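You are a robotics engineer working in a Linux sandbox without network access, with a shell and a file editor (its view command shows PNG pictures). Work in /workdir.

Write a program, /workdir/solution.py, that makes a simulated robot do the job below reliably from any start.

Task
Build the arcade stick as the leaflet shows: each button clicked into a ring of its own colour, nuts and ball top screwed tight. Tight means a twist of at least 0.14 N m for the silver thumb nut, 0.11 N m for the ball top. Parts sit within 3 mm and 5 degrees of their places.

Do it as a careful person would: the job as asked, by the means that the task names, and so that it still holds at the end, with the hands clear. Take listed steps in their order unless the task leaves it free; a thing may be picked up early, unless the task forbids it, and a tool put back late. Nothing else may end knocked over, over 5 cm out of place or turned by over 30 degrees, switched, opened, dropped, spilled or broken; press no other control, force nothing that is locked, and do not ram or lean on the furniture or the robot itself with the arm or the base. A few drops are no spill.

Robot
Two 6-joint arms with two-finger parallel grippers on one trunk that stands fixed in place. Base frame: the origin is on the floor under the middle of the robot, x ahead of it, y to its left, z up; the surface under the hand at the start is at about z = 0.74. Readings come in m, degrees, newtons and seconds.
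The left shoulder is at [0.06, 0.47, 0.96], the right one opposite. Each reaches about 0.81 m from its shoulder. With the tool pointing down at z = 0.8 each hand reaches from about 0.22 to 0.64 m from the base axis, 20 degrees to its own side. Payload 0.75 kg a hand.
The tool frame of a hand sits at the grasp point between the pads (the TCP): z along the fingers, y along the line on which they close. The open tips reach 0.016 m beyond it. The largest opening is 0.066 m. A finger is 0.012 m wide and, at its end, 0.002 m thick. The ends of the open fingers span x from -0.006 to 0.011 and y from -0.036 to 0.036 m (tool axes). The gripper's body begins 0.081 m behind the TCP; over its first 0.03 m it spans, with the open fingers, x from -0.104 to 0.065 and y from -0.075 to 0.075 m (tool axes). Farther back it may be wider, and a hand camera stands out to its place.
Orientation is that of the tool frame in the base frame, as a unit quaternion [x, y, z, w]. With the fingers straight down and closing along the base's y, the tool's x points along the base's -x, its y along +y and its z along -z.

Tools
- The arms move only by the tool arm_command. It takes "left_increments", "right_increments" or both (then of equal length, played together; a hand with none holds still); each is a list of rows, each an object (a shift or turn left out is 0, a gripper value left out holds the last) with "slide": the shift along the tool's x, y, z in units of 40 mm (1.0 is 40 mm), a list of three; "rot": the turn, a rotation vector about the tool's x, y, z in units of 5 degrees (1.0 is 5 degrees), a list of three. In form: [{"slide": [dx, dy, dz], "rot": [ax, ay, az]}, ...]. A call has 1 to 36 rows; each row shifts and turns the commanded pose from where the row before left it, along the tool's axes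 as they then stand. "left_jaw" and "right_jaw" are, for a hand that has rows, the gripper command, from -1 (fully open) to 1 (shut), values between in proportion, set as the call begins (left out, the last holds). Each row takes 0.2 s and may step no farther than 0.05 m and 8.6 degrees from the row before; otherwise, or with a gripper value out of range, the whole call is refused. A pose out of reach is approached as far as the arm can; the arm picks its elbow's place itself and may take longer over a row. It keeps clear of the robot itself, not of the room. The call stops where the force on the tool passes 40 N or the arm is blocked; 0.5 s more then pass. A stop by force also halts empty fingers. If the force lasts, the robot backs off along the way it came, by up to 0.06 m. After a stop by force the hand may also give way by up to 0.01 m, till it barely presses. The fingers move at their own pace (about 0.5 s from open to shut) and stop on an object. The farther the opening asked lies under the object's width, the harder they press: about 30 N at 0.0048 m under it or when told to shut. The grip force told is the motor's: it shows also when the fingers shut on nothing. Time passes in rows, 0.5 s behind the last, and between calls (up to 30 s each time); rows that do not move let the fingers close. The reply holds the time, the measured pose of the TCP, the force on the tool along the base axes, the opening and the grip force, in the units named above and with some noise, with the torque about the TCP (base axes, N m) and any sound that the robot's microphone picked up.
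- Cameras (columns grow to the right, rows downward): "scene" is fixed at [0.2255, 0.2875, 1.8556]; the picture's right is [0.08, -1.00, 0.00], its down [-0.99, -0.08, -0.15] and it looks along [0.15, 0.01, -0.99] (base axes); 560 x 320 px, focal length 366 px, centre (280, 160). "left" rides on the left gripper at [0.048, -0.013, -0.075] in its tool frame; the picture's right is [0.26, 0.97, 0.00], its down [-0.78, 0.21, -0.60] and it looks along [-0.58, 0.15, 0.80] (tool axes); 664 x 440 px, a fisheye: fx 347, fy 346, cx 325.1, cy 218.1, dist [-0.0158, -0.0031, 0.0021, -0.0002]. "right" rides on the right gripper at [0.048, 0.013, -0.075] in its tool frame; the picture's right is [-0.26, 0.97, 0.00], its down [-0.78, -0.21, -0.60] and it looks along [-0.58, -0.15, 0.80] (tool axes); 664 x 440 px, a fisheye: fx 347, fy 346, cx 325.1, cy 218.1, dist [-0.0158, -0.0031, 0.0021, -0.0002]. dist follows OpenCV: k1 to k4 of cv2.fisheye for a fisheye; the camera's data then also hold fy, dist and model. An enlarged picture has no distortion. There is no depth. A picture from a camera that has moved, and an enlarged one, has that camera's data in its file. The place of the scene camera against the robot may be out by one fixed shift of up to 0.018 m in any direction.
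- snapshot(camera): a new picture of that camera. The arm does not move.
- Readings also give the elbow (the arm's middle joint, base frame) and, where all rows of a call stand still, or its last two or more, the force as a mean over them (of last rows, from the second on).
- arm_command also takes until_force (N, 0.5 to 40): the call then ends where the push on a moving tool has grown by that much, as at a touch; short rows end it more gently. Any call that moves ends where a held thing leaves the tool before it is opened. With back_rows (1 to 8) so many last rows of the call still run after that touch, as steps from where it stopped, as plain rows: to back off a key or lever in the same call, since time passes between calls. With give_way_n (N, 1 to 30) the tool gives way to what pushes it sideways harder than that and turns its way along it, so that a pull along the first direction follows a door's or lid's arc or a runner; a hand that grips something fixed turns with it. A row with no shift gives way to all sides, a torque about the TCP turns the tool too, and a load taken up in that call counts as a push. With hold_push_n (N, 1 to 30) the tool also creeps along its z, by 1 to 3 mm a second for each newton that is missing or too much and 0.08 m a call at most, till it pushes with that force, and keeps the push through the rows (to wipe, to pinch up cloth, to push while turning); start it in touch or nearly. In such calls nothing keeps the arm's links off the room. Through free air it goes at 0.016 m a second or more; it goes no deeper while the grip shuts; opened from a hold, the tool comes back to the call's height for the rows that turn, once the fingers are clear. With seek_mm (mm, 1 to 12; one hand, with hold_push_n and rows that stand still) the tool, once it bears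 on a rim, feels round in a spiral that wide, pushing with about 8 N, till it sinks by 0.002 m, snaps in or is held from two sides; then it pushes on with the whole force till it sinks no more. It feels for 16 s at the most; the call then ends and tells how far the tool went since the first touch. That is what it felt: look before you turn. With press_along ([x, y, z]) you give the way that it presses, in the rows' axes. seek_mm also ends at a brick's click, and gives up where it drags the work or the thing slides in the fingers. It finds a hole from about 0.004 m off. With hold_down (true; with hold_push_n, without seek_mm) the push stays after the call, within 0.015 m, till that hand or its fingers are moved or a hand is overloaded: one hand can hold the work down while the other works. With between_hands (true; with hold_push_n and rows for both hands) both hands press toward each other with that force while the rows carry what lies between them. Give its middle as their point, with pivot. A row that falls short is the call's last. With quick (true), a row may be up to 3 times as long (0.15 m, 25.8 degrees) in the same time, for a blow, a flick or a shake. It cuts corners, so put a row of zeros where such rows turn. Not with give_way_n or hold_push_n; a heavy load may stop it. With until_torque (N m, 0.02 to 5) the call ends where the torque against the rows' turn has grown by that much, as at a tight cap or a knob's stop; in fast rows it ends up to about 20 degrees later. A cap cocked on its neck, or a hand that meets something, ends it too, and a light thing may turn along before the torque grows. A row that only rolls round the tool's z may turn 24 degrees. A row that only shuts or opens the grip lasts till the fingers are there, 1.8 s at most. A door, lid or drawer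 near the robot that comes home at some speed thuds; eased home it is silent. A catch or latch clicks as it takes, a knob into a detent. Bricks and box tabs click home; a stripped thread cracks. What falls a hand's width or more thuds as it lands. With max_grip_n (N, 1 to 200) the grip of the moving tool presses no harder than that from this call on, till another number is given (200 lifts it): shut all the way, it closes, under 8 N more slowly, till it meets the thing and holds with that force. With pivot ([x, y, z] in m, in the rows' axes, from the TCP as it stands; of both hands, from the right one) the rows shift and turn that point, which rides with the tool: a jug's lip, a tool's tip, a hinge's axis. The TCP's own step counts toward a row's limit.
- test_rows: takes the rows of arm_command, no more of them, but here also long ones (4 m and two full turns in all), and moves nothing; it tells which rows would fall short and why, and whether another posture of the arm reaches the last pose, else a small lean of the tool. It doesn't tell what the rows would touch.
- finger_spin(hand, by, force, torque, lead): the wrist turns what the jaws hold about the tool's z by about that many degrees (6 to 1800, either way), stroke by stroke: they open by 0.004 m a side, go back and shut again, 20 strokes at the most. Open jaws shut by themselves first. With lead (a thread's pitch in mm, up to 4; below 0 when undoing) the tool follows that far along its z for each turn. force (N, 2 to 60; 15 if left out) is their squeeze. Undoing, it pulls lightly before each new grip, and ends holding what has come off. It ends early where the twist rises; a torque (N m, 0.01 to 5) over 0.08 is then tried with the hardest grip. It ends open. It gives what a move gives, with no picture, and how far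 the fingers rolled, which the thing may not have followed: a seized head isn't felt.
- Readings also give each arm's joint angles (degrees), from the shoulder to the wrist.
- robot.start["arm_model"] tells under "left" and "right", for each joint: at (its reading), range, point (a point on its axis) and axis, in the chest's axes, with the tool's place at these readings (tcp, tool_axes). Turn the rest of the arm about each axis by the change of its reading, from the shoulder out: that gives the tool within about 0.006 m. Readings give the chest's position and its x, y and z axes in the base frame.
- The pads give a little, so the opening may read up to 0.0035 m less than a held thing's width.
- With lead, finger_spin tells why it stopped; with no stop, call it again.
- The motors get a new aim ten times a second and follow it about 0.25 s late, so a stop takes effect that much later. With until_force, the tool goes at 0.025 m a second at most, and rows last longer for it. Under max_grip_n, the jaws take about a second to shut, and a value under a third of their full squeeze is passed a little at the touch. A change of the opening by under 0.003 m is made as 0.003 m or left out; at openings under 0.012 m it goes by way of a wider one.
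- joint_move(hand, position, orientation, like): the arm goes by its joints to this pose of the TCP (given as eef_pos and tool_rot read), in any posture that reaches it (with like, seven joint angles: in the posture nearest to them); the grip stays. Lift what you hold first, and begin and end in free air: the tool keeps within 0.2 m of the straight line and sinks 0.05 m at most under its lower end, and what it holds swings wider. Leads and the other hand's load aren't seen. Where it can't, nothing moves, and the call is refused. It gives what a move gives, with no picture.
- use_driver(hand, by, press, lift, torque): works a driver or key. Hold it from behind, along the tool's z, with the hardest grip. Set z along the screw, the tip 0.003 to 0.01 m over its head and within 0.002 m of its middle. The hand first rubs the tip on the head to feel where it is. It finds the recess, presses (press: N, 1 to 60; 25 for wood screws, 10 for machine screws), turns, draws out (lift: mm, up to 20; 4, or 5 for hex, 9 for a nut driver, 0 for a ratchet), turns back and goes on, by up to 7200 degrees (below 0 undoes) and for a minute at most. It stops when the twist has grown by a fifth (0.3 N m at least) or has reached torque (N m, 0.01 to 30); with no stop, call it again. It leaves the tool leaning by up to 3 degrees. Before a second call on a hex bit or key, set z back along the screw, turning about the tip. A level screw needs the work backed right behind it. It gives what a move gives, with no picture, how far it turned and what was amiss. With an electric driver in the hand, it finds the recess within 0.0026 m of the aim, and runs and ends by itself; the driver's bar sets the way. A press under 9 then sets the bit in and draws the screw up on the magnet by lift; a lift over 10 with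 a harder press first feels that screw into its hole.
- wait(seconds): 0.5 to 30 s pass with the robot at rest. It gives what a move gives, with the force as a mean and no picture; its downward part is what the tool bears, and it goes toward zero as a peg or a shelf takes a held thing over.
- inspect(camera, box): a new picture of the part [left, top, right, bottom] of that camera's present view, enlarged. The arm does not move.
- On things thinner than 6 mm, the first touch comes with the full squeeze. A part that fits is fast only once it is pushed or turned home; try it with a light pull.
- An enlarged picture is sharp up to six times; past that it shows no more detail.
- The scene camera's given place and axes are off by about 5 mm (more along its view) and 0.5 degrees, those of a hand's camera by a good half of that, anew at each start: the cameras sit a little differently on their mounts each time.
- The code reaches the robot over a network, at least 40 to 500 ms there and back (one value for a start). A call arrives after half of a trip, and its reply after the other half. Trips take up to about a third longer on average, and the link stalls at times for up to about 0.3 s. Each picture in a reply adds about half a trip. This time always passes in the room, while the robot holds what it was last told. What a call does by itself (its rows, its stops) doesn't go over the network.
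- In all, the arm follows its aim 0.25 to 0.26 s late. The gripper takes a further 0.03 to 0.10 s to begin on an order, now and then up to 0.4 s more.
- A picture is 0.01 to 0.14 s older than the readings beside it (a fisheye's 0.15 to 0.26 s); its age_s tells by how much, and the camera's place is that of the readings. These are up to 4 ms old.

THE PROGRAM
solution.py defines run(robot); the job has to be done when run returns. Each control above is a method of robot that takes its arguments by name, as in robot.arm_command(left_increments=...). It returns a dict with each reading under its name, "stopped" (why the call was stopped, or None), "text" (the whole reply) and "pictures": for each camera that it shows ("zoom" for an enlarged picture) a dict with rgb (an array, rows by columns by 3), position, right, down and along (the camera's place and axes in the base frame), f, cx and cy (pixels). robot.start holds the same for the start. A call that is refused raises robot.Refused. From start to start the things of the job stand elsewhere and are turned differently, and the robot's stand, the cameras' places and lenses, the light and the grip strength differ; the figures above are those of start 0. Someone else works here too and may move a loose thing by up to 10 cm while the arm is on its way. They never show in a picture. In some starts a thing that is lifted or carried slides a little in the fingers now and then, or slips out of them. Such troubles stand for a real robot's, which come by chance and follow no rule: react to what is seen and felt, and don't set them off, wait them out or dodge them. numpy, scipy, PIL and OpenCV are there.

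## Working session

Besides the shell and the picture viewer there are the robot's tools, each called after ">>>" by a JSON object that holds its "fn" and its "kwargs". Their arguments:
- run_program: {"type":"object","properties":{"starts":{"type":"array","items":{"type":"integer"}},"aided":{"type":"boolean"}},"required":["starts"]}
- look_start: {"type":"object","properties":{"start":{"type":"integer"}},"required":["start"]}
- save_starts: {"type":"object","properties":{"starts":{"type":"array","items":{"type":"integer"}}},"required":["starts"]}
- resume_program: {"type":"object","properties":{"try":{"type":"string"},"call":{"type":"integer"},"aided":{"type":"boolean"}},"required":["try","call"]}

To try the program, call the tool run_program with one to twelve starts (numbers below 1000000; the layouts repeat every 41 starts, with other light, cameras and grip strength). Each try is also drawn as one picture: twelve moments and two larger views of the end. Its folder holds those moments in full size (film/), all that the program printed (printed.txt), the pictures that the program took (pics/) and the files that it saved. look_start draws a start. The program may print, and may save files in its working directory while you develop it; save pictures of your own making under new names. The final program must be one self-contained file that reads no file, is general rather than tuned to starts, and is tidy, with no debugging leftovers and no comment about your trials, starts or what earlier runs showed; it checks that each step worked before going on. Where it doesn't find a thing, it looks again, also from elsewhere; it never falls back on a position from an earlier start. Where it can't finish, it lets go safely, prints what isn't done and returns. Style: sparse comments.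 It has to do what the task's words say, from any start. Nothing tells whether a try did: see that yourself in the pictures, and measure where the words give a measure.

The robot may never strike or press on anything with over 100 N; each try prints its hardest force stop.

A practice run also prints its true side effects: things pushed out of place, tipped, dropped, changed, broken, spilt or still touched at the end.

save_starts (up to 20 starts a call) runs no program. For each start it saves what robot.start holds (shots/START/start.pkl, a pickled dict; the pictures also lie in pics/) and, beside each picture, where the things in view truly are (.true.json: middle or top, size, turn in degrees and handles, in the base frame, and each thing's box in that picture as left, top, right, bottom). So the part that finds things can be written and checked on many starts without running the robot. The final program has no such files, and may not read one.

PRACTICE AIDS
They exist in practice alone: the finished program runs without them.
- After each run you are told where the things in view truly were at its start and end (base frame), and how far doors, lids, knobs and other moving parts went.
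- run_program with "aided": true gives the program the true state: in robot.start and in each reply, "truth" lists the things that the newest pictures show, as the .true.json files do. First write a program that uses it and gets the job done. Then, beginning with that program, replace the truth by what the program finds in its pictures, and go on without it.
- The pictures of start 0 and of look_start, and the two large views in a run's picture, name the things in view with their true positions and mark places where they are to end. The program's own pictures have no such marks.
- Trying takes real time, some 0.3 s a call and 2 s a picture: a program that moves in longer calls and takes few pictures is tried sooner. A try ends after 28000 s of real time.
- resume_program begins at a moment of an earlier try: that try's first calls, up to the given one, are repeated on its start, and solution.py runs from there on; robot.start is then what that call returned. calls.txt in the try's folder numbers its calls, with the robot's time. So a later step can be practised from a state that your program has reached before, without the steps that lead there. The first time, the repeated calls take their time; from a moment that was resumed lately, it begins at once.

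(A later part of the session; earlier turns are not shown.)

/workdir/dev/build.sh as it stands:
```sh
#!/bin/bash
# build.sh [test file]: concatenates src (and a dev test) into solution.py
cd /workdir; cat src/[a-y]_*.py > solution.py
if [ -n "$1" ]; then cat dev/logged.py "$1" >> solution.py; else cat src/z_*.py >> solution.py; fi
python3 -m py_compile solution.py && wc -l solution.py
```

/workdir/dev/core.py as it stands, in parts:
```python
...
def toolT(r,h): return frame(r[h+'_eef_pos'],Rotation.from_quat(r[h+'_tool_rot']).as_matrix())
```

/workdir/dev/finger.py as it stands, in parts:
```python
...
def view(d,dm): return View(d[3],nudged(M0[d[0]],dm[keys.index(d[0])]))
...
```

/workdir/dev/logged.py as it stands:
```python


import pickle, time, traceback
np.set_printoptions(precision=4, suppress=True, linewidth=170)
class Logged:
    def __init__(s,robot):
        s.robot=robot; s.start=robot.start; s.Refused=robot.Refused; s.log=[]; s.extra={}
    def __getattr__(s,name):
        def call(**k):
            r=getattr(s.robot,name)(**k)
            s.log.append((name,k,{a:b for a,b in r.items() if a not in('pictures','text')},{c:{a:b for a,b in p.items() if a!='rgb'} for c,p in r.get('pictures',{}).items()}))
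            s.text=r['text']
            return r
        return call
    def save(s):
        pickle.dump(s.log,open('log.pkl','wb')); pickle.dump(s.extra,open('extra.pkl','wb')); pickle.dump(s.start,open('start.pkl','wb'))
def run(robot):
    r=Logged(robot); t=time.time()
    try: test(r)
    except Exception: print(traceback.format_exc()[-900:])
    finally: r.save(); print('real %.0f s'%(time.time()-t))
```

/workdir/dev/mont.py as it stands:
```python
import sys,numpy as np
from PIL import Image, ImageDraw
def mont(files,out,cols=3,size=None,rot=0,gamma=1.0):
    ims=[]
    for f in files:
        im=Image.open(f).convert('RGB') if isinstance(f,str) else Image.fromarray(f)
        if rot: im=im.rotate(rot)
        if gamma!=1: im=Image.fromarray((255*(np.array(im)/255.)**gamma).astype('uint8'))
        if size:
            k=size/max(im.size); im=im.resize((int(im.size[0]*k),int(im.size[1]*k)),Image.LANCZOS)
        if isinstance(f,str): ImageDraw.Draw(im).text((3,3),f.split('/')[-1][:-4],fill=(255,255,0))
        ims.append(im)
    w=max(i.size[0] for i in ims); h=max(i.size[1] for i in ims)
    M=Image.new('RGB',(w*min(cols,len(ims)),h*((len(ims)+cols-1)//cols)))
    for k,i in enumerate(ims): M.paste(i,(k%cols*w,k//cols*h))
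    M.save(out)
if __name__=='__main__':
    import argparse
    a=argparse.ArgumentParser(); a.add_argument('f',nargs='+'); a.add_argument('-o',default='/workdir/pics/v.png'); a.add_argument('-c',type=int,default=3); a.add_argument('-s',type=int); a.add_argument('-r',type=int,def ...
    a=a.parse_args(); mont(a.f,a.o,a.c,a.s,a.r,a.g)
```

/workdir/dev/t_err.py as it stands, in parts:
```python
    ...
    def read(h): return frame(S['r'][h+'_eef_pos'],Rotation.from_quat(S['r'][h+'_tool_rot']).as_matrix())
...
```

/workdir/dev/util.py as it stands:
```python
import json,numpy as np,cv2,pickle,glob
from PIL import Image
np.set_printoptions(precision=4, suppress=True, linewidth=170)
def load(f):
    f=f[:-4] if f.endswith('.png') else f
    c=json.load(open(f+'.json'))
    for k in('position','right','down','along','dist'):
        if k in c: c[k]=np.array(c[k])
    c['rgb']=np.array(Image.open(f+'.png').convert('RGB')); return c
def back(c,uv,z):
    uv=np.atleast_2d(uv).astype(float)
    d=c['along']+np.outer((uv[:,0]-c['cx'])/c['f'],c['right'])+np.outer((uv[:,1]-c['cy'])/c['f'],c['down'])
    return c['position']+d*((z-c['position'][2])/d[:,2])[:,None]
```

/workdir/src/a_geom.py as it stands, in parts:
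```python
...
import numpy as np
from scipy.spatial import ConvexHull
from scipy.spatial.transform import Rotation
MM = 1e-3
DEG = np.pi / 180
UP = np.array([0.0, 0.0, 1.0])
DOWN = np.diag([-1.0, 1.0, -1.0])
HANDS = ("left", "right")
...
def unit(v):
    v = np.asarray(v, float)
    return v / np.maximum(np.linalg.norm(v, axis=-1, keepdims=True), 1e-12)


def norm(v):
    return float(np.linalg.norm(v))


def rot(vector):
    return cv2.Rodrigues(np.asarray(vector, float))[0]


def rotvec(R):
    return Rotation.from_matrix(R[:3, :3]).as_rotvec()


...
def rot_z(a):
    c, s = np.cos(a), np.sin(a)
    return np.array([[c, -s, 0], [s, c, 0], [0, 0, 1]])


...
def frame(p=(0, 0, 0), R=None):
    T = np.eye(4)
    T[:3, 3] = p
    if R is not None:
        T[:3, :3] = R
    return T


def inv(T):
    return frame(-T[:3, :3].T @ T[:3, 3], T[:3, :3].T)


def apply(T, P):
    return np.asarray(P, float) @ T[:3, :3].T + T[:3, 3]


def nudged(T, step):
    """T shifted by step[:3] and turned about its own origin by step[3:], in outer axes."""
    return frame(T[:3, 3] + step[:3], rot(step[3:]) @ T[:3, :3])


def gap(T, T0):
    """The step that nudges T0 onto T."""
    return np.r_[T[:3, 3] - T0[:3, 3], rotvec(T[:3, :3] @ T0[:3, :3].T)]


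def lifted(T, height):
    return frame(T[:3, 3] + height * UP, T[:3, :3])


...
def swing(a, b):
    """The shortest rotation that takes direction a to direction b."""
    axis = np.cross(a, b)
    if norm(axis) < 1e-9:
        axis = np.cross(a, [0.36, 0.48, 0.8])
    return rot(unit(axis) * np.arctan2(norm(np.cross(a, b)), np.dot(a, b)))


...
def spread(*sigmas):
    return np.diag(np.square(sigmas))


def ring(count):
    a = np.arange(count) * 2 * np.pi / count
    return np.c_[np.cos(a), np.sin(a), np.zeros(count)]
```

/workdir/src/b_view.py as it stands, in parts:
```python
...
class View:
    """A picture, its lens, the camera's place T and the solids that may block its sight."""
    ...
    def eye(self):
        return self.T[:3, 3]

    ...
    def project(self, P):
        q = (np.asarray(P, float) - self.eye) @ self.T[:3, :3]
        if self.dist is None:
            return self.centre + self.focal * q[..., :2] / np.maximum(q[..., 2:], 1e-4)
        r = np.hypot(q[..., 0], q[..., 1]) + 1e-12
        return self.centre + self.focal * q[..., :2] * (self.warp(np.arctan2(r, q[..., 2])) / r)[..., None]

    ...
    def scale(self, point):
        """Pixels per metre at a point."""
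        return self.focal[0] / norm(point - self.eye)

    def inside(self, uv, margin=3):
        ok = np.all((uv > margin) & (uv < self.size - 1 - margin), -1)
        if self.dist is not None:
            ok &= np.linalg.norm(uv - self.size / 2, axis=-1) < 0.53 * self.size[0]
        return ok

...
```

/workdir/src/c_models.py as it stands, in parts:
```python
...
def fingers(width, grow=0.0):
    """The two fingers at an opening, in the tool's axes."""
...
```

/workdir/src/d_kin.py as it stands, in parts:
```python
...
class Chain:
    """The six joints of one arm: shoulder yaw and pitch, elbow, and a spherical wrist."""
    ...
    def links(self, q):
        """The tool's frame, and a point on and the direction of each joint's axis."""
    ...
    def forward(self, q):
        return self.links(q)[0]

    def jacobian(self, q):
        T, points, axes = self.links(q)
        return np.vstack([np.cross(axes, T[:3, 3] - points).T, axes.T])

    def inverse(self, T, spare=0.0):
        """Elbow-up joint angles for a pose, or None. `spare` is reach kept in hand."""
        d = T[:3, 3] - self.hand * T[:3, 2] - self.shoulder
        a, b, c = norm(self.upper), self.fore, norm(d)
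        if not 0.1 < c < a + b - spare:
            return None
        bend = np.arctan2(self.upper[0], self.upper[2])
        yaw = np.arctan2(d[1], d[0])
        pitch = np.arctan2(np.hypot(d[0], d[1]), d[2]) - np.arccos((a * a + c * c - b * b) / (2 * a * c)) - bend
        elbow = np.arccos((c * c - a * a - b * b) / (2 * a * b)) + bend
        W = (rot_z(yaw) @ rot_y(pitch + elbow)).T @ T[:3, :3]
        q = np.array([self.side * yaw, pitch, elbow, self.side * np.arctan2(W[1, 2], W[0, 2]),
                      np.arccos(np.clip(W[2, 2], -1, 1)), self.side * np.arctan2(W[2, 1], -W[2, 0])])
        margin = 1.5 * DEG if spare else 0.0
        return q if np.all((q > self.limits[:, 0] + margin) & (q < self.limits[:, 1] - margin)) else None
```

```bash
cd /workdir
python3 - <<'E'
s=open('/workdir/src/d_kin.py').read()
s=s.replace('''    def jacobian(self, q):
        T, points, axes = self.links(q)
        return np.vstack([np.cross(axes, T[:3, 3] - points).T, axes.T])
''','''    def gravity(self, q, load=0.0):
        """Rough torques that the links' weight and a load in kg put on the joints."""
        T, points, axes = self.links(q)
        middles = np.array([points[1] + points[2], points[2] + points[3], points[3] + T[:3, 3], 2 * T[:3, 3]]) / 2
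        masses = np.array([0.8, 0.9, 0.9, load]) * (np.arange(4) >= np.array([0, 0, 1, 1, 2, 2])[:, None])
        moments = masses @ middles - masses.sum(1)[:, None] * points
        return 9.81 * (axes[:, 1] * moments[:, 0] - axes[:, 0] * moments[:, 1])
''')
s+='''

class Landmark:
    """A thing at rest whose place T is estimated along with the arms' errors."""

    def __init__(self, T, covariance):
        self.T, self.prior, self.stiffness = T, T, np.linalg.inv(covariance)


class Geometry:
    """Where an arm's tool and camera truly are for given joint readings."""

    SPREAD = np.r_[3 * MM, 3 * MM, 3 * MM, np.array([0.5, 0.5, 0.1]) * DEG,
                   np.array([2, 1.5, 1.5, 4, 2, 2]) * DEG,
                   np.array([0.001, 0.08, 0.1, 0.4, 0.3, 0.001]) * DEG,
                   4 * MM, 4 * MM, 4 * MM, np.full(3, 0.3 * DEG)]

    def __init__(self, chain, mount):
        self.chain, self.given_mount = chain, mount
        self.set(np.zeros(24))

    def set(self, errors):
        self.errors = errors
        self.base = nudged(frame(self.chain.shoulder), errors[:6]) @ frame(-self.chain.shoulder)
        self.mount = nudged(self.given_mount, errors[18:])

    def true_joints(self, q, load):
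        return q + self.errors[6:12] + self.errors[12:18] * self.chain.gravity(q, load)

    def tool(self, q, load=0.0):
        return self.base @ self.chain.forward(self.true_joints(q, load))

    def joints(self, T, load=0.0, spare=0.0):
        """The readings at which the tool is truly at T, or None."""
        q = self.chain.inverse(inv(self.base) @ T, spare)
        if q is not None:
            q = 2 * q - self.true_joints(q - self.errors[6:12], load) - self.errors[6:12]
            return q if self.chain.allows(q, spare) else None

    def slopes(self, q, point):
        """How a place that is seen at a point shifts and turns with each error."""
        T, points, axes = self.chain.links(self.true_joints(q, 0.0))

        def turns(directions, origins):
            return np.vstack([np.cross(directions, point - origins).T, directions.T])

        joints, shifts = turns(axes, points), np.eye(6)[:, :3]
        return np.hstack([shifts, turns(np.eye(3), points[0]), joints, joints * self.chain.gravity(q),
                          shifts @ T[:3, :3], turns(T[:3, :3].T, apply(T, self.mount[:3, 3]))])


class Calibration:
    """Least squares over all sightings for both arms' errors and the landmarks' places."""

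    FLOOR = spread(*[0.25 * MM] * 3, *[0.08 * DEG] * 3)

    def __init__(self, geometries):
        self.geometries, self.landmarks, self.sightings = list(geometries), [], []
        self.covariance = np.diag(np.tile(Geometry.SPREAD, 2) ** 2)

    def add(self, geometry, view, fit, landmark=None):
        """Takes in a fit of a landmark or, without one, of the hand's own fingers."""
        floor = self.FLOOR * (1.0 if landmark else 0.1)
        information = fit.information @ np.linalg.inv(np.eye(6) + floor @ fit.information)
        self.sightings.append((geometry, view.q, inv(view.T) @ fit.T, information, landmark))
        if landmark and landmark not in self.landmarks:
            self.landmarks.append(landmark)
        for doubt in (0.0, 0.02, 0.05) if len(self.sightings) < 25 else (0.02,):
            self.improve(doubt)

    def columns(self, geometry, landmark=None):
        own = 24 * self.geometries.index(geometry) + np.arange(24)
        return np.r_[own, 48 + 6 * self.landmarks.index(landmark) + np.arange(6)] if landmark else own

    def improve(self, doubt):
        A = block_diag(*[np.diag(Geometry.SPREAD ** -2.0)] * 2, *[mark.stiffness for mark in self.landmarks])
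        b = -A @ np.concatenate([g.errors for g in self.geometries] + [gap(m.T, m.prior) for m in self.landmarks])
        for geometry, q, seen, information, landmark in self.sightings:
            tool = geometry.tool(q)
            apparent = tool @ geometry.mount @ seen
            miss, J = gap(apparent, landmark.T if landmark else tool), geometry.slopes(q, apparent[:3, 3])
            J = np.hstack([J, -np.eye(6)]) if landmark else J * (np.arange(24) >= 18)
            weighted = J.T @ information / (1 + doubt * miss @ information @ miss)
            columns = self.columns(geometry, landmark)
            A[np.ix_(columns, columns)] += weighted @ J
            b[columns] -= weighted @ miss
        self.covariance = np.linalg.inv(A)
        step = self.covariance @ b
        for k, geometry in enumerate(self.geometries):
            geometry.set(geometry.errors + step[24 * k:24 * k + 24])
        for landmark, change in zip(self.landmarks, step[48:].reshape(-1, 6)):
            landmark.T = nudged(landmark.T, change)

    def doubt(self, geometry, q, point, landmark=None):
        """The covariance of where something at a point will seem to be in that hand's picture."""
        J = geometry.slopes(q, point)
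        landmark = landmark if landmark in self.landmarks else None
        J, columns = np.hstack([J, -np.eye(6)]) if landmark else J, self.columns(geometry, landmark)
        return J @ self.covariance[np.ix_(columns, columns)] @ J.T + 4 * self.FLOOR
'''
s=s.replace('''        margin = 1.5 * DEG if spare else 0.0
        return q if np.all((q > self.limits[:, 0] + margin) & (q < self.limits[:, 1] - margin)) else None
''','''        return q

    def allows(self, q, spare):
        margin = 2 * DEG + spare * 3
        return bool(np.all((q > self.limits[:, 0] + margin) & (q < self.limits[:, 1] - margin)))
''')
open('/workdir/src/d_kin.py','w').write(s)
s=open('/workdir/src/a_geom.py').read()
s=s.replace("from scipy.spatial import ConvexHull","from scipy.linalg import block_diag\nfrom scipy.spatial import ConvexHull")
s=s.replace('''def ring(count):''','''def camera_frame(picture):
    axes = np.c_[picture["right"], picture["down"], picture["along"]]
    return frame(picture["position"], Rotation.from_matrix(axes).as_matrix())


def tool_frame(reply, hand):
    return frame(reply[hand + "_eef_pos"], Rotation.from_quat(reply[hand + "_tool_rot"]).as_matrix())


def ring(count):''')
open('/workdir/src/a_geom.py','w').write(s)
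E
cat > /tmp/a.py <<'E'
import sys; sys.path.insert(0,'/workdir/dev')
from core import *
st=pickle.load(open('/workdir/runs/008_start9/start.pkl','rb'))
for h in HANDS:
    ch=Chain(st,h); print(ch.limits.T/DEG, ch.upper,ch.fore,ch.hand,ch.shoulder)
for h in HANDS:
  Ms=[]
  for s in range(20):
    st=pickle.load(open(f'/workdir/shots/{s}/start.pkl','rb')); Ms.append(inv(tool_frame(st,h))@camera_frame(st['pictures'][h]))
  g=np.array([gap(M,Ms[0]) for M in Ms])*[1e3,1e3,1e3,57.3,57.3,57.3]; print(g.std(0), nudged(Ms[0],g.mean(0)/[1e3,1e3,1e3,57.3,57.3,57.3])[:3])
print([(round(p['f']),round(p['cx'])) for p in [pickle.load(open(f'/workdir/shots/{s}/start.pkl','rb'))['pictures']['left'] for s in range(10)]])
print(np.array([Chain(pickle.load(open(f'/workdir/shots/{s}/start.pkl','rb')),'left').shoulder for s in range(6)]))
E
python3 /tmp/a.py
```

```text
[[-175. -104.    2. -175. -105. -175.]
 [ 175.   70.  178.  175.  126.  175.]] [0.0596 0.     0.3   ] 0.2999905498511578 0.19972766458355243 [0.0599 0.4702 0.9598]
[[-175. -104.    2. -175. -105. -175.]
 [ 175.   70.  178.  175.  126.  175.]] [0.0595 0.     0.3   ] 0.3000188994046875 0.1997254615716284 [ 0.0599 -0.4698  0.9598]
[1.1256 1.2704 0.2466 0.0653 0.05   0.0664] [[ 0.2562 -0.7757 -0.5767  0.0484]
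 [ 0.9666  0.2056  0.153  -0.0128]
 [-0.0001 -0.5967  0.8025 -0.0748]]
[0.2387 0.2476 0.1363 0.0728 0.0639 0.0659] [[-0.2564 -0.7758 -0.5765  0.0482]
 [ 0.9666 -0.2057 -0.1532  0.0128]
 [ 0.0003 -0.5965  0.8026 -0.0741]]
[(347, 325), (347, 325), (347, 325), (347, 325), (347, 325), (347, 325), (347, 325), (347, 325), (347, 325), (347, 325)]
[[0.0598 0.4701 0.9601]
 [0.0601 0.4701 0.96  ]
 [0.06   0.47   0.9601]
 [0.06   0.4701 0.96  ]
 [0.0602 0.47   0.9602]
 [0.0602 0.47   0.9601]]
```

```bash
cd /workdir && python3 - <<'E'
s=open('/workdir/src/d_kin.py').read()
s=s.replace('''        if not 0.1 < c < a + b - spare:
            return None
        bend''','''        if spare and not 0.1 < c < a + b - spare:
            return None
        c = min(c, a + b - 1e-6)
        bend''')
s=s.replace('''"""Elbow-up joint angles for a pose, or None. `spare` is reach kept in hand."""''','''"""Elbow-up joint angles for a pose; None where less than `spare` of the reach would be left."""''')
s=s.replace("def joints(self, T, load=0.0, spare=0.0):","def joints(self, T, load=0.0, spare=0.002):")
s=s.replace('''    def allows(self''','''    def between(self, q0, q1, shares):
        """Joint angles along a way that keeps the tool's height and its distance from the shoulder even."""
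        ends = []
        for q in (q0, q1):
            T = self.forward(q)
            d = T[:3, 3] - self.shoulder
            azimuth = np.arctan2(d[1], d[0])
            ends.append(np.r_[azimuth, np.hypot(d[0], d[1]), d[2], rot_z(-azimuth) @ T[:3, 2], q[5]])
        way = []
        for share in shares:
            azimuth, radius, height, *axis, roll = ends[0] + share * (ends[1] - ends[0])
            R = rot_z(azimuth)
            T = frame(self.shoulder + R @ [radius, 0, height], R @ swing(-UP, unit(axis)) @ DOWN)
            way.append(np.r_[self.inverse(T)[:5], roll])
        return way

    def allows(self''')
open('/workdir/src/d_kin.py','w').write(s)
E
cat > src/e_arm.py <<'E'


# ---------------------------------------------------------------- the arms

class Trouble(Exception):
    """A step that did not work out."""


class Arm:
    """Moves one arm in true coordinates, making up for the droop and the friction of its joints."""

    DROOP = np.array([0, 0.17, 0.13, 0.1, 0.3, 0]) * DEG
    FRICTION = np.array([0.16, 0.58, 0.45, 0.13, 0.15, 0.18]) * DEG
    OPEN = 0.066

    def __init__(self, robot, hand):
        self.robot, self.hand = robot, hand
        self.chain = Chain(robot.start, hand)
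        self.lens = robot.start["pictures"][hand]
        self.geometry = Geometry(self.chain, inv(tool_frame(robot.start, hand)) @ camera_frame(self.lens))
        self.slack, self.load, self.mount_known = np.zeros(6), 0.0, False
        self.note(robot.start)

    def note(self, reply):
        self.reply, self.stopped = reply, reply.get("stopped")
        self.q = self.chain.inverse(tool_frame(reply, self.hand))
        self.width = reply[self.hand + "_gripper_width"]
        self.force = np.array(reply.get(self.hand + "_mean force", reply[self.hand + "_wrist_force"]))

    @property
    def T(self):
        return self.geometry.tool(self.q, self.load)

    def joints(self, T):
        q = self.geometry.joints(T, self.load)
        if q is None:
            raise Trouble("a pose is out of reach")
        return q

    def aim(self, q, slack):
        return self.chain.forward(q - self.DROOP * self.chain.gravity(q, self.load) + self.FRICTION * slack)

    def send(self, rows, opening=None, **options):
        if opening is not None:
            options[self.hand + "_jaw"] = float(np.clip(1 - 2 * opening / self.OPEN, -1, 1))
        for first in range(0, len(rows), 36):
            self.note(self.robot.arm_command(**{self.hand + "_increments": rows[first:first + 36]}, **options))
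            if self.stopped:
                self.slack = np.zeros(6)
                return False
        return True

    def follow(self, way, rest=0, **options):
        """Sends one row for each of the joint readings on the way; False if the call was stopped."""
        rows, q, aim = [], self.q, self.aim(self.q, self.slack)
        limit = 2.9 if options.get("quick") else 0.97
        for target in way:
            self.slack = np.clip(self.slack + (target - q) / (0.02 * DEG), -1, 1)
            q, goal = target, self.aim(target, self.slack)
            step = gap(goal, aim)
            parts = int(max(norm(step[:3]) / 0.05, norm(step[3:]) / (8.6 * DEG)) / limit) + 1
            for _ in range(parts):
                R, aim = aim[:3, :3], nudged(aim, step / parts)
                rows.append({"slide": (step[:3] @ R / parts / 0.04).tolist(),
                             "rot": (step[3:] @ R / parts / (5 * DEG)).tolist()})
        return self.send(rows + [{"slide": [0, 0, 0]}] * rest, **options)

    def way(self, poses, stride=0.04, turn=8 * DEG):
        way, q = [], self.q
        for T in poses:
            goal = self.joints(T)
            step = gap(self.chain.forward(goal), self.chain.forward(q))
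            size = max(norm(step[:3]) / stride, norm(step[3:]) / turn, abs(goal[5] - q[5]) / turn)
            shares = np.r_[0.5, np.ones(int(size)), 0.5].cumsum() if size > 0.5 else np.ones(1)
            way += self.chain.between(q, goal, shares / shares[-1])
            q = goal
        return way

    def picture(self, point=None, size=0.0):
        """A view from the hand's camera: all of it, or an enlarged square round a point."""
        if point is None:
            picture = self.robot.snapshot(camera=self.hand)["pictures"][self.hand]
        else:
            box = View(self.lens, self.T @ self.geometry.mount).box_round(point, size)
            picture = self.robot.inspect(camera=self.hand, box=box)["pictures"]["zoom"]
        geometry = self.geometry
        if not self.mount_known:
            geometry.given_mount, self.mount_known = inv(tool_frame(self.reply, self.hand)) @ camera_frame(picture), True
            geometry.set(geometry.errors)
        q = self.chain.inverse(camera_frame(picture) @ inv(geometry.given_mount))
        self.slack, self.q = np.clip(self.slack - (q - self.q) / self.FRICTION, -1, 1), q
        view = View(picture, self.T @ geometry.mount, [(fingers(self.width, 0.7), self.T)])
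        view.q = q
        return view
E
python3 - <<'E'
s=open('/workdir/src/b_view.py').read()
s=s.replace('''    def inside(self''','''    def box_round(self, point, size):
        half = np.clip(size / 2 * self.scale(point), 12, self.size[1] / 2 - 1)
        middle = np.clip(self.project(point), half, self.size - 1 - half)
        return np.round(np.r_[middle - half, middle + half]).astype(int).tolist()

    def inside(self''')
open('/workdir/src/b_view.py','w').write(s)
E
cat > dev/t_servo.py <<'E'
def test(robot):
    a=Arm(robot,'right'); U=np.array([1e3,1e3,1e3,57.3,57.3,57.3]); R=[]
    def rec(tag,T):
        R.append((tag,gap(a.T,T)*U,(a.q-a.joints(T))/DEG,a.slack.copy(),a.reply['time'],a.force,a.stopped))
    a.follow(a.way([frame([0.42,-0.35,0.98],DOWN)]))
    rng=np.random.default_rng(0)
    for k in range(12):
        r=[0.33,0.45,0.56][k%3]; az=rng.uniform(0.3,0.9); rest=k//3%2*2; quick=k>=6
        T=frame([0.06+r*np.cos(az),-0.47+r*np.sin(az),0.90],rot_z(az+rng.uniform(-2,2))@DOWN)
        t0=a.reply['time']
        if quick: a.follow(a.way([lifted(T,0.03)],0.07,18*DEG)+[a.joints(lifted(T,0.015)),a.joints(lifted(T,0.005)),a.joints(T)],rest,quick=True)
        else: a.follow(a.way([lifted(T,0.03),T]),rest)
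        rec(('big',k,round(a.reply['time']-t0,1)),T)
        for i in range(4): a.follow([a.joints(T)],rest); rec(('fix',k,i),T)
        if k%2:
            for i in range(3): a.note(robot.wait(seconds=1)); rec(('wait',k,i),T)
        for i in (1,2): Z=lifted(T,-0.008*i); a.follow(a.way([Z],0.004),rest); rec(('down',k,i),Z)
        for i in (1,2): Z=lifted(T,-0.016+0.008*i); a.follow(a.way([Z],0.004),rest); rec(('up',k,i),Z)
        a.follow(a.way([lifted(T,0.04)]))
    robot.extra['R']=R
E
dev/build.sh dev/t_servo.py
```

```text
746 solution.py
```

>>> {"fn": "run_program", "kwargs": {"starts": [0,9]}}

```text
start 0: the program ran to its end; ended at 205 s after 140 calls; force stops 0; side effects: none; picture: runs/009_start0/film.png
truly, at the start (base frame, m): steel weight middle [0.564, 0.295, 0.756], turned 81.0 degrees; encoder board middle [0.602, 0.475, 0.755], turned 154.0 degrees; lever unit middle [0.562, 0.71, 0.794], turned -85.0 degrees; button panel middle [0.405, 0.628, 0.772], turned -90.0 degrees; dust washer middle [0.57, 0.128, 0.761], turned 90.0 degrees; shaft sleeve middle [0.319, 0.005, 0.762], turned 149.0 degrees; silver thumb nut middle [0.452, 0.157, 0.755], turned -133.0 degrees; silver thumb nut middle [0.485, 0.073, 0.755], turned 90.0 degrees; silver thumb nut middle [0.526, -0.052, 0.755], turned 16.0 degrees; silver thumb nut middle [0.309, -0.088, 0.755], turned 110.0 degrees; red arcade button middle [0.332, 0.071, 0.763], turned 156.0 degrees; red arcade button middle [0.517, 0.024, 0.763], turned -63.0 degrees; yellow arcade button middle [0.318, 0.143, 0.763], turned -155.0 degrees; yellow arcade button middle [0.434, -0.078, 0.763], turned 44.0 degrees; green arcade button middle [0.522, -0.101, 0.763], turned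 -94.0 degrees; green arcade button middle [0.298, 0.25, 0.763], turned -123.0 degrees
truly, at the end (base frame, m): steel weight middle [0.564, 0.295, 0.756], turned 81.0 degrees; encoder board middle [0.602, 0.475, 0.755], turned 154.0 degrees; lever unit middle [0.562, 0.71, 0.794], turned -85.0 degrees; button panel middle [0.405, 0.628, 0.772], turned -90.0 degrees; dust washer middle [0.57, 0.128, 0.761], turned 90.0 degrees; shaft sleeve middle [0.319, 0.005, 0.762], turned 149.0 degrees; silver thumb nut middle [0.452, 0.157, 0.755], turned -133.0 degrees; silver thumb nut middle [0.485, 0.073, 0.755], turned 90.0 degrees; silver thumb nut middle [0.526, -0.052, 0.755], turned 16.0 degrees; silver thumb nut middle [0.309, -0.088, 0.755], turned 110.0 degrees; red arcade button middle [0.332, 0.071, 0.763], turned 156.0 degrees; red arcade button middle [0.517, 0.024, 0.763], turned -63.0 degrees; yellow arcade button middle [0.318, 0.143, 0.763], turned -155.0 degrees; yellow arcade button middle [0.434, -0.078, 0.763], turned 44.0 degrees; green arcade button middle [0.522, -0.101, 0.763], turned -94.0 degrees; green arcade button middle [0.298, 0.25, 0.763], turned -123.0 degrees
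real 132 s

start 9: the program ran to its end; ended at 260 s after 140 calls; force stops 0; side effects: none; picture: runs/009_start9/film.png
truly, at the start (base frame, m): steel weight middle [0.589, 0.126, 0.756], turned 94.0 degrees; encoder board middle [0.521, 0.377, 0.755], turned -13.0 degrees; lever unit middle [0.558, 0.526, 0.794], turned -114.0 degrees; button panel middle [0.405, 0.478, 0.772], turned -90.0 degrees; dust washer middle [0.57, -0.022, 0.761], turned 90.0 degrees; shaft sleeve middle [0.443, -0.182, 0.762], turned -139.0 degrees; silver thumb nut middle [0.476, 0.014, 0.755], turned 9.0 degrees; silver thumb nut middle [0.472, -0.053, 0.755], turned 179.0 degrees; silver thumb nut middle [0.585, -0.087, 0.755], turned -31.0 degrees; silver thumb nut middle [0.492, -0.108, 0.755], turned 153.0 degrees; red arcade button middle [0.415, -0.077, 0.763], turned 90.0 degrees; red arcade button middle [0.516, -0.171, 0.763], turned -47.0 degrees; yellow arcade button middle [0.314, -0.012, 0.763], turned -69.0 degrees; yellow arcade button middle [0.429, -0.236, 0.763], turned -66.0 degrees; green arcade button middle [0.54, -0.099, 0.763], turned -5.0 degrees; green arcade button middle [0.612, -0.251, 0.763], turned 92.0 degrees
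truly, at the end (base frame, m): steel weight middle [0.589, 0.126, 0.756], turned 94.0 degrees; encoder board middle [0.521, 0.377, 0.755], turned -13.0 degrees; lever unit middle [0.558, 0.526, 0.794], turned -114.0 degrees; button panel middle [0.405, 0.478, 0.772], turned -90.0 degrees; dust washer middle [0.57, -0.022, 0.761], turned 90.0 degrees; shaft sleeve middle [0.443, -0.182, 0.762], turned -139.0 degrees; silver thumb nut middle [0.476, 0.014, 0.755], turned 9.0 degrees; silver thumb nut middle [0.472, -0.053, 0.755], turned 179.0 degrees; silver thumb nut middle [0.585, -0.087, 0.755], turned -31.0 degrees; silver thumb nut middle [0.492, -0.108, 0.755], turned 153.0 degrees; red arcade button middle [0.415, -0.077, 0.763], turned 90.0 degrees; red arcade button middle [0.516, -0.171, 0.763], turned -47.0 degrees; yellow arcade button middle [0.314, -0.012, 0.763], turned -69.0 degrees; yellow arcade button middle [0.429, -0.236, 0.763], turned -66.0 degrees; green arcade button middle [0.54, -0.099, 0.763], turned -5.0 degrees; green arcade button middle [0.612, -0.251, 0.763], turned 92.0 degrees
real 166 s
```

```bash
cd /workdir && cat > dev/an9.py <<'E'
import sys; from core import *
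np.set_printoptions(precision=2)
for run in sys.argv[1:]:
    R=pickle.load(open(f'/workdir/runs/{run}/extra.pkl','rb'))['R']
    print(run,[t[0][2] for t in R if t[0][0]=='big'],[t[0] for t in R if t[6]])
    for rest in (0,1):
        for tag in [('big',None),('fix',0),('fix',1),('fix',2),('fix',3),('down',1),('down',2),('up',1),('up',2)]:
            X=[t for t in R if t[0][0]==tag[0] and tag[1] in(None,t[0][2]) and t[0][1]//3%2==rest]
            print(rest,tag,np.sqrt(np.mean([t[1]**2 for t in X],0))[:3],'J mean',np.mean([t[2] for t in X],0),'rms',np.sqrt(np.mean([t[2]**2 for t in X],0)))
    for k in(3,5):
        for t in R:
            if t[0][1]==k and t[0][0] in('wait','fix') and run==sys.argv[1]: print(t[0],t[1][:3],t[2],t[3])
E
cd dev; python3 an9.py 009_start0 009_start9
```

```text
009_start0 [2.1, 3.1, 11.9, 3.0, 2.8, 6.9, 2.2, 1.7, 2.4, 2.5, 2.7, 3.4] []
0 ('big', None) [0.95 1.52 3.66] J mean [ 0.15 -0.19 -0.17  0.01  0.29 -0.  ] rms [0.24 0.47 0.46 0.17 0.4  0.15]
0 ('fix', 0) [0.62 0.95 1.77] J mean [-0.06 -0.14  0.38  0.   -0.27  0.02] rms [0.08 0.23 0.45 0.08 0.4  0.23]
0 ('fix', 1) [1.1  0.41 1.95] J mean [-0.03  0.03 -0.03  0.01 -0.13 -0.03] rms [0.09 0.07 0.41 0.19 0.35 0.28]
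0 ('fix', 2) [1.17 0.75 2.38] J mean [ 0.04  0.09  0.05 -0.08 -0.05  0.04] rms [0.1  0.17 0.52 0.26 0.36 0.32]
0 ('fix', 3) [1.15 0.91 2.26] J mean [ 0.    0.05 -0.06 -0.01  0.16  0.01] rms [0.06 0.14 0.31 0.2  0.2  0.24]
0 ('down', 1) [1.2  0.96 2.08] J mean [-0.07 -0.18  0.23  0.09  0.08 -0.26] rms [0.13 0.26 0.43 0.17 0.3  0.36]
0 ('down', 2) [0.82 0.58 1.61] J mean [-0.02  0.   -0.04 -0.05 -0.02  0.2 ] rms [0.1  0.11 0.22 0.15 0.31 0.35]
0 ('up', 1) [1.62 1.32 2.19] J mean [-0.03  0.14 -0.29  0.   -0.17 -0.06] rms [0.07 0.32 0.58 0.18 0.54 0.1 ]
0 ('up', 2) [0.53 0.54 1.85] J mean [ 0.06  0.01  0.05 -0.04 -0.03  0.1 ] rms [0.11 0.09 0.24 0.18 0.3  0.27]
1 ('big', None) [0.56 2.07 3.35] J mean [-0.12 -0.09 -0.22 -0.11  0.41 -0.02] rms [0.22 0.31 0.54 0.19 0.65 0.21]
1 ('fix', 0) [1.11 1.46 1.63] J mean [ 0.09  0.06  0.09 -0.   -0.07 -0.  ] rms [0.16 0.2  0.39 0.23 0.25 0.27]
1 ('fix', 1) [0.84 0.64 1.82] J mean [-0.03  0.05  0.1   0.05 -0.16 -0.06] rms [0.07 0.13 0.3  0.17 0.22 0.12]
1 ('fix', 2) [1.56 1.01 2.36] J mean [ 0.04 -0.01  0.04 -0.03  0.08 -0.11] rms [0.11 0.12 0.49 0.22 0.24 0.24]
1 ('fix', 3) [1.27 1.06 2.  ] J mean [ 0.03  0.07 -0.21 -0.05  0.1   0.28] rms [0.16 0.16 0.37 0.22 0.32 0.47]
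1 ('down', 1) [0.6  1.44 1.86] J mean [-0.1  -0.1   0.15  0.14 -0.06 -0.24] rms [0.25 0.23 0.3  0.26 0.27 0.46]
1 ('down', 2) [0.85 0.75 1.4 ] J mean [-0.01  0.06 -0.11  0.    0.08  0.  ] rms [0.13 0.19 0.38 0.27 0.31 0.21]
1 ('up', 1) [1.51 1.33 2.57] J mean [ 0.07  0.14 -0.24 -0.07 -0.11  0.14] rms [0.1  0.29 0.4  0.17 0.3  0.15]
1 ('up', 2) [0.81 0.52 1.5 ] J mean [-0.01  0.02  0.1  -0.03 -0.07 -0.24] rms [0.06 0.16 0.26 0.09 0.28 0.28]
('fix', 3, 0) [-0.89 -0.36 -0.1 ] [ 0.1  -0.29  0.39 -0.1  -0.35 -0.51] [ 1. -1.  1. -1. -1. -1.]
('fix', 3, 1) [ 0.41  0.64 -0.6 ] [ 0.04  0.18 -0.1   0.   -0.08  0.03] [-1.  1. -1.  1.  1.  1.]
('fix', 3, 2) [-1.49 -1.46  0.4 ] [-0.09 -0.25  0.23  0.1   0.26 -0.31] [-1.   -1.    1.    1.    1.   -0.73]
('fix', 3, 3) [1.71 2.24 1.1 ] [ 0.25  0.26 -0.58 -0.25  0.18  0.86] [ 1.  1. -1. -1. -1.  1.]
('wait', 3, 0) [2.01 2.54 1.2 ] [ 0.25  0.26 -0.6  -0.23  0.09  0.85] [ 1.  1. -1. -1. -1.  1.]
('wait', 3, 1) [2.21 2.74 1.3 ] [ 0.26  0.29 -0.67 -0.23  0.12  0.86] [ 1.  1. -1. -1. -1.  1.]
('wait', 3, 2) [2.51 2.94 1.4 ] [ 0.25  0.34 -0.76 -0.23  0.16  0.85] [ 1.  1. -1. -1. -1.  1.]
('fix', 5, 0) [-0.95 -1.21 -3.3 ] [ 0.13  0.02  0.59 -0.42 -0.23 -0.07] [ 1.  1.  1. -1. -1. -1.]
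('fix', 5, 1) [ 0.35  0.49 -0.6 ] [-0.12  0.15 -0.17  0.36 -0.03 -0.06] [-1.   -0.15 -1.    1.    1.    1.  ]
('fix', 5, 2) [-1.25 -1.21 -3.2 ] [ 0.11 -0.02  0.66 -0.31 -0.22  0.22] [ 1. -1.  1. -1.  1.  1.]
('fix', 5, 3) [1.85 0.69 3.1 ] [-0.17 -0.22 -0.18  0.24 -0.26 -0.1 ] [-1.    0.12 -1.    1.    1.   -1.  ]
('wait', 5, 0) [1.95 0.79 3.4 ] [-0.18 -0.31 -0.07  0.26 -0.39 -0.02] [-1.    0.12 -1.    1.    1.   -1.  ]
('wait', 5, 1) [2.45 0.99 3.8 ] [-0.2  -0.15 -0.43  0.26 -0.18 -0.04] [-1.    0.12 -1.    1.    1.   -1.  ]
('wait', 5, 2) [2.55 0.99 4.1 ] [-0.21 -0.27 -0.28  0.28 -0.33 -0.05] [-1.    0.12 -1.    1.    1.   -1.  ]
009_start9 [2.5, 3.6, 12.8, 3.3, 3.2, 7.4, 2.7, 2.3, 2.7, 2.9, 3.2, 3.6] []
0 ('big', None) [1.07 1.22 3.9 ] J mean [ 0.09 -0.28  0.07 -0.02  0.01  0.13] rms [0.14 0.52 0.33 0.23 0.42 0.27]
0 ('fix', 0) [0.31 0.68 1.13] J mean [-0.04  0.1  -0.03  0.04  0.01 -0.  ] rms [0.11 0.21 0.22 0.15 0.2  0.27]
0 ('fix', 1) [0.93 0.89 1.64] J mean [ 0.01  0.17 -0.08 -0.05 -0.06  0.02] rms [0.05 0.29 0.48 0.12 0.26 0.16]
0 ('fix', 2) [0.77 0.32 2.54] J mean [ 0.01  0.17 -0.11 -0.08  0.17  0.12] rms [0.1  0.31 0.16 0.11 0.23 0.3 ]
0 ('fix', 3) [0.81 0.7  1.88] J mean [ 0.    0.02  0.09  0.03  0.03 -0.02] rms [0.03 0.14 0.23 0.13 0.14 0.26]
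0 ('down', 1) [0.65 0.82 1.64] J mean [-0.02 -0.07 -0.11  0.02  0.07 -0.13] rms [0.1  0.16 0.31 0.16 0.35 0.24]
0 ('down', 2) [0.62 0.86 1.88] J mean [-0.03 -0.09  0.13  0.06 -0.19 -0.02] rms [0.15 0.18 0.37 0.23 0.35 0.17]
0 ('up', 1) [0.75 0.4  2.19] J mean [-0.    0.11 -0.19 -0.1   0.17  0.05] rms [0.06 0.27 0.33 0.19 0.38 0.22]
0 ('up', 2) [0.7  0.96 1.92] J mean [ 0.06 -0.02  0.16 -0.02 -0.2  -0.13] rms [0.19 0.15 0.31 0.24 0.31 0.36]
1 ('big', None) [1.1  1.24 3.82] J mean [-0.01 -0.15 -0.39 -0.04  0.34  0.02] rms [0.14 0.29 0.53 0.1  0.47 0.21]
1 ('fix', 0) [1.42 1.22 1.76] J mean [ 0.03  0.07 -0.1   0.02  0.14 -0.02] rms [0.22 0.13 0.22 0.13 0.23 0.26]
1 ('fix', 1) [0.92 0.5  2.77] J mean [ 0.05  0.09  0.19  0.02 -0.2   0.18] rms [0.13 0.12 0.43 0.11 0.39 0.33]
1 ('fix', 2) [0.73 0.75 1.57] J mean [-0.09 -0.06 -0.03  0.01  0.01 -0.1 ] rms [0.21 0.19 0.15 0.27 0.21 0.34]
1 ('fix', 3) [0.63 1.06 1.4 ] J mean [ 0.07  0.02 -0.05 -0.05  0.06  0.04] rms [0.18 0.12 0.24 0.15 0.21 0.17]
1 ('down', 1) [0.7  1.29 2.01] J mean [-0.03 -0.04 -0.01  0.06  0.16 -0.05] rms [0.11 0.2  0.47 0.13 0.26 0.2 ]
1 ('down', 2) [0.53 0.45 0.86] J mean [ 0.02 -0.03 -0.01 -0.01 -0.06 -0.08] rms [0.06 0.15 0.22 0.19 0.28 0.15]
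1 ('up', 1) [0.7  0.79 1.81] J mean [ 0.05  0.12  0.06 -0.02 -0.24  0.12] rms [0.14 0.21 0.27 0.22 0.33 0.23]
1 ('up', 2) [0.79 0.51 1.45] J mean [-0.03  0.05  0.07 -0.04 -0.04 -0.05] rms [0.1  0.11 0.37 0.15 0.45 0.18]
```

```bash
cd /workdir && sed -n 20,26p runs/009_start0/calls.txt | cut -c1-300; cat > dev/an9b.py <<'E'
import sys; from core import *
from PIL import ImageDraw
run=sys.argv[1]; h='right'
st=pickle.load(open(f'../runs/{run}/start.pkl','rb')); L=pickle.load(open(f'../runs/{run}/log.pkl','rb')); ch=Chain(st,h)
T=toolT(st,h); C=[];Q=[];J=[]
for n,k,r,p in L:
    for w in k.get(h+'_increments',[]): T=T@frame(np.array(w.get('slide',[0,0,0]))*.04,rot(np.array(w.get('rot',[0,0,0]))*5*DEG))
    C.append(ch.inverse(T)/DEG); Q.append(ch.inverse(toolT(r,h))/DEG); J.append(np.array(r[h+'_joint angles'])[[0,1,3,4,5,6]])
C,Q,J=map(np.array,(C,Q,J))
np.set_printoptions(precision=2)
for a,b in ((35,44),(47,56)):
    for i in range(a,b): print(i,C[i]-C[a],Q[i]-Q[a],(J[i]-J[a])[[0,5]])
    print()
E
cd dev; python3 an9b.py 009_start0
```

```text
20 25.5 s arm_command
21 26.8 s arm_command
22 28.0 s arm_command
23 29.3 s arm_command
24 30.5 s arm_command
25 38.3 s arm_command
26 42.4 s arm_command
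35 [0. 0. 0. 0. 0. 0.] [0. 0. 0. 0. 0. 0.] [0. 0.]
36 [ 0.47 -1.34  0.83 -0.28 -1.23 -0.68] [ 0.25 -0.47  1.23 -0.15 -1.58 -0.81] [ 0.3 -0.7]
37 [ 0.05  0.1  -0.45  0.06 -0.6   0.2 ] [ 0.2  -0.    0.74 -0.05 -1.32 -0.26] [ 0.3 -0.1]
38 [ 0.01 -1.24  0.54  0.06 -0.49 -0.15] [ 0.06 -0.43  1.07  0.05 -0.98 -0.61] [ 0.  -0.5]
39 [ 0.42  0.17 -0.59 -0.29 -1.06  0.46] [ 0.41  0.08  0.25 -0.3  -1.06  0.56] [0.4 0.6]
40 [ 0.42  0.17 -0.59 -0.29 -1.06  0.46] [ 0.41  0.07  0.24 -0.28 -1.15  0.55] [0.4 0.6]
41 [ 0.42  0.17 -0.59 -0.29 -1.06  0.46] [ 0.41  0.11  0.17 -0.28 -1.12  0.56] [0.4 0.6]
42 [ 0.42  0.17 -0.59 -0.29 -1.06  0.46] [ 0.41  0.16  0.08 -0.28 -1.08  0.55] [0.4 0.6]
43 [-0.17  0.66  1.8   0.17 -2.77 -0.74] [-0.37  0.46  2.18  0.5  -3.16 -1.38] [-0.3 -1.2]

47 [0. 0. 0. 0. 0. 0.] [0. 0. 0. 0. 0. 0.] [0. 0.]
48 [ -2.58  24.65 -24.8   -0.06   1.44 -47.7 ] [ -2.32  23.42 -25.61  -0.17   2.23 -47.21] [ -2.3 -47.1]
49 [ -2.05  25.19 -26.09   0.38   1.24 -47.63] [ -1.93  24.09 -26.08   0.07   1.89 -47.16] [ -1.9 -47.1]
50 [ -2.53  23.9  -25.1    0.04   1.69 -47.74] [ -2.12  24.04 -25.89  -0.07   1.95 -47.31] [ -2.2 -47.4]
51 [ -2.3   23.83 -26.11   0.36   1.77 -47.27] [ -2.15  24.07 -26.23   0.1    2.22 -47.14] [ -2.2 -47.1]
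52 [ -2.14  23.71 -24.96   0.01   1.28 -47.69] [ -2.14  24.08 -26.18   0.1    2.16 -47.39] [ -2.2 -47.4]
53 [ -2.12  25.33 -24.03  -0.09  -0.16 -47.15] [ -1.93  24.75 -25.48  -0.07   0.84 -47.12] [ -1.9 -47.1]
54 [ -2.61  25.74 -23.17   0.21  -1.54 -47.58] [ -2.17  25.01 -24.33   0.    -0.68 -47.01] [ -2.2 -47.1]
55 [ -2.2   24.15 -25.07   0.22   0.2  -47.78] [ -2.01  24.73 -25.36   0.07   0.53 -47.03] [ -2.  -47.1]
```

```bash
cd /workdir && cat > dev/t_servo2.py <<'E'
def test(robot):
    a=Arm(robot,'right'); U=np.array([1e3,1e3,1e3,57.3,57.3,57.3]); R={}
    a.follow(a.way([frame([0.42,-0.35,0.98],DOWN),frame([0.42,-0.2,0.90],rot_z(0.64)@DOWN)]),3)
    def row(x=0,y=0,z=0,r=0): return {'slide':[x/40,y/40,z/40],'rot':[0,0,r/5]}
    def series(tag,calls):
        T0=a.T; q0=a.q; R[tag]=[]
        for c in calls: a.send(c); g=inv(T0)@a.T; R[tag].append(np.r_[g[:3,3]*1e3,rotvec(g)/DEG,(a.q-q0)/DEG])
    series('zero',[[row()]]*5)
    series('rollalt',[[row(r=1)],[row(r=-1)]]*5)
    series('roll.2',[[row(r=.2)]]*10)
    series('y.5',[[row(y=.5)]]*12+[[row(y=-.5)]]*12)
    series('x.5',[[row(x=.5)]]*12+[[row(x=-.5)]]*12)
    series('z1',[[row(z=1)]]*14)
    series('cyc',[[row(z=-20),row(),row(z=10),row(z=10),row()]]*8)
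    series('cyc+',[[row(z=-20,x=.5,y=.5),row(),row(z=10),row(z=10),row()]]*8)
    robot.extra['R']=R
E
dev/build.sh dev/t_servo2.py
```

```text
742 solution.py
```

>>> {"fn": "run_program", "kwargs": {"starts": [0]}}

```text
start 0: the program ran to its end; ended at 95 s after 104 calls; force stops 0; side effects: none; picture: runs/010_start0/film.png
truly, at the start (base frame, m): steel weight middle [0.564, 0.295, 0.756], turned 81.0 degrees; encoder board middle [0.602, 0.475, 0.755], turned 154.0 degrees; lever unit middle [0.562, 0.71, 0.794], turned -85.0 degrees; button panel middle [0.405, 0.628, 0.772], turned -90.0 degrees; dust washer middle [0.57, 0.128, 0.761], turned 90.0 degrees; shaft sleeve middle [0.319, 0.005, 0.762], turned 149.0 degrees; silver thumb nut middle [0.452, 0.157, 0.755], turned -133.0 degrees; silver thumb nut middle [0.485, 0.073, 0.755], turned 90.0 degrees; silver thumb nut middle [0.526, -0.052, 0.755], turned 16.0 degrees; silver thumb nut middle [0.309, -0.088, 0.755], turned 110.0 degrees; red arcade button middle [0.332, 0.071, 0.763], turned 156.0 degrees; red arcade button middle [0.517, 0.024, 0.763], turned -63.0 degrees; yellow arcade button middle [0.318, 0.143, 0.763], turned -155.0 degrees; yellow arcade button middle [0.434, -0.078, 0.763], turned 44.0 degrees; green arcade button middle [0.522, -0.101, 0.763], turned -94.0 degrees; green arcade button middle [0.298, 0.25, 0.763], turned -123.0 degrees
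truly, at the end (base frame, m): steel weight middle [0.564, 0.295, 0.756], turned 81.0 degrees; encoder board middle [0.602, 0.475, 0.755], turned 154.0 degrees; lever unit middle [0.562, 0.71, 0.794], turned -85.0 degrees; button panel middle [0.405, 0.628, 0.772], turned -90.0 degrees; dust washer middle [0.57, 0.128, 0.761], turned 90.0 degrees; shaft sleeve middle [0.319, 0.005, 0.762], turned 149.0 degrees; silver thumb nut middle [0.452, 0.157, 0.755], turned -133.0 degrees; silver thumb nut middle [0.485, 0.073, 0.755], turned 90.0 degrees; silver thumb nut middle [0.526, -0.052, 0.755], turned 16.0 degrees; silver thumb nut middle [0.309, -0.088, 0.755], turned 110.0 degrees; red arcade button middle [0.332, 0.071, 0.763], turned 156.0 degrees; red arcade button middle [0.517, 0.024, 0.763], turned -63.0 degrees; yellow arcade button middle [0.318, 0.143, 0.763], turned -155.0 degrees; yellow arcade button middle [0.434, -0.078, 0.763], turned 44.0 degrees; green arcade button middle [0.522, -0.101, 0.763], turned -94.0 degrees; green arcade button middle [0.298, 0.25, 0.763], turned -123.0 degrees
real 64 s
```

```bash
cd /workdir && python3 - <<'E'
import pickle,numpy as np
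np.set_printoptions(precision=2,suppress=True,linewidth=200)
R=pickle.load(open('runs/010_start0/extra.pkl','rb'))['R']
for k,cols in (('zero',(0,1,2,5)),('rollalt',(0,1,2,5)),('roll.2',(0,1,5)),('y.5',(0,1,2)),('x.5',(0,1,2)),('z1',(0,1,2)),('cyc',(0,1,2,5)),('cyc+',(0,1,2))):
    X=np.array(R[k]); print(k)
    for c in cols: print('  ','xyzabr'[c],' '.join('%.2f'%v if c>2 else '%.1f'%v for v in X[:,c]))
E
```

```text
zero
   x -0.1 -0.4 -0.6 -0.7 -0.7
   y 0.0 0.1 0.1 0.1 0.5
   z -0.0 -0.1 -0.1 -0.1 -0.2
   r -0.00 -0.00 0.00 0.00 0.00
rollalt
   x -1.0 -1.2 -1.3 -1.5 -1.8 -2.0 -2.1 -2.2 -2.5 -2.7
   y -0.2 -0.3 -0.2 -0.3 -0.4 -0.4 -0.4 -0.4 -0.4 -0.3
   z -0.3 -0.4 -0.3 -0.4 -0.7 -0.7 -0.7 -0.9 -1.0 -0.9
   r 0.62 0.00 0.58 0.22 0.73 0.00 0.73 0.11 0.58 0.47
roll.2
   x -0.1 -0.1 0.0 -0.1 -0.2 -0.2 -0.3 -0.4 -0.4 -0.5
   y 0.0 0.0 0.1 0.1 0.1 0.1 0.0 -0.0 0.1 0.0
   r 0.00 0.00 -0.00 -0.00 0.62 0.62 0.62 0.72 0.72 1.20
y.5
   x -0.1 -0.1 -0.1 -0.2 -0.3 -0.1 -0.2 -0.2 -0.0 -0.1 -0.1 -0.3 -0.3 -0.3 -0.3 -0.3 -0.3 -0.2 -0.2 -0.5 -0.5 -0.4 -0.5 -0.4
   y -0.1 -0.1 0.0 -0.0 0.0 1.7 3.1 3.4 4.7 4.8 4.8 5.8 5.8 5.8 5.8 5.6 5.5 4.4 3.9 3.3 2.8 2.3 1.7 1.7
   z 0.0 0.0 0.0 -0.1 -0.1 -0.0 -0.2 -0.2 -0.1 -0.1 -0.1 0.1 0.1 0.2 0.2 0.3 0.3 0.1 0.2 0.4 0.4 0.2 0.3 0.3
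x.5
   x 0.0 0.0 0.4 1.1 1.9 2.8 2.9 3.0 4.2 4.2 4.3 5.4 5.6 5.6 5.7 5.6 5.5 5.4 4.4 2.8 2.7 1.8 1.7 1.0
   y 0.0 0.0 0.2 -0.1 -0.1 -0.2 -0.3 -0.2 -0.3 -0.3 -0.4 -0.3 -0.4 -0.4 -0.4 -0.4 -0.4 -0.5 -0.5 -0.3 -0.4 -0.3 -0.4 -0.7
   z 0.0 0.0 0.6 1.8 2.6 3.4 3.4 3.5 4.6 4.5 4.5 5.7 5.7 5.7 5.6 5.5 5.4 5.3 4.1 2.7 2.5 1.0 0.9 0.3
z1
   x -0.1 -0.2 -0.8 -0.8 -1.6 -1.7 -2.4 -2.8 -3.2 -3.4 -3.6 -3.3 -3.3 -3.2
   y -0.1 -0.0 0.1 0.2 0.1 0.0 0.0 0.0 0.1 0.1 0.0 -0.7 -0.6 -0.5
   z 0.0 0.0 0.2 0.9 2.0 2.2 2.4 3.7 4.6 5.1 6.4 8.1 8.9 9.8
cyc
   x 0.2 0.1 1.1 1.7 -0.4 0.6 0.6 0.2
   y 0.0 -0.0 -0.1 -0.0 -0.2 0.0 0.0 0.0
   z -0.2 -1.1 0.2 1.3 -1.9 0.3 -0.2 -0.0
   r -0.00 -0.00 -0.00 -0.00 0.00 -0.00 -0.00 -0.00
cyc+
   x 2.3 0.6 2.6 1.7 1.8 3.6 3.5 3.8
   y -0.3 -0.2 -0.4 0.1 0.7 1.1 1.5 3.3
   z 2.1 -0.1 2.4 -0.1 -0.7 1.3 0.4 0.0
```

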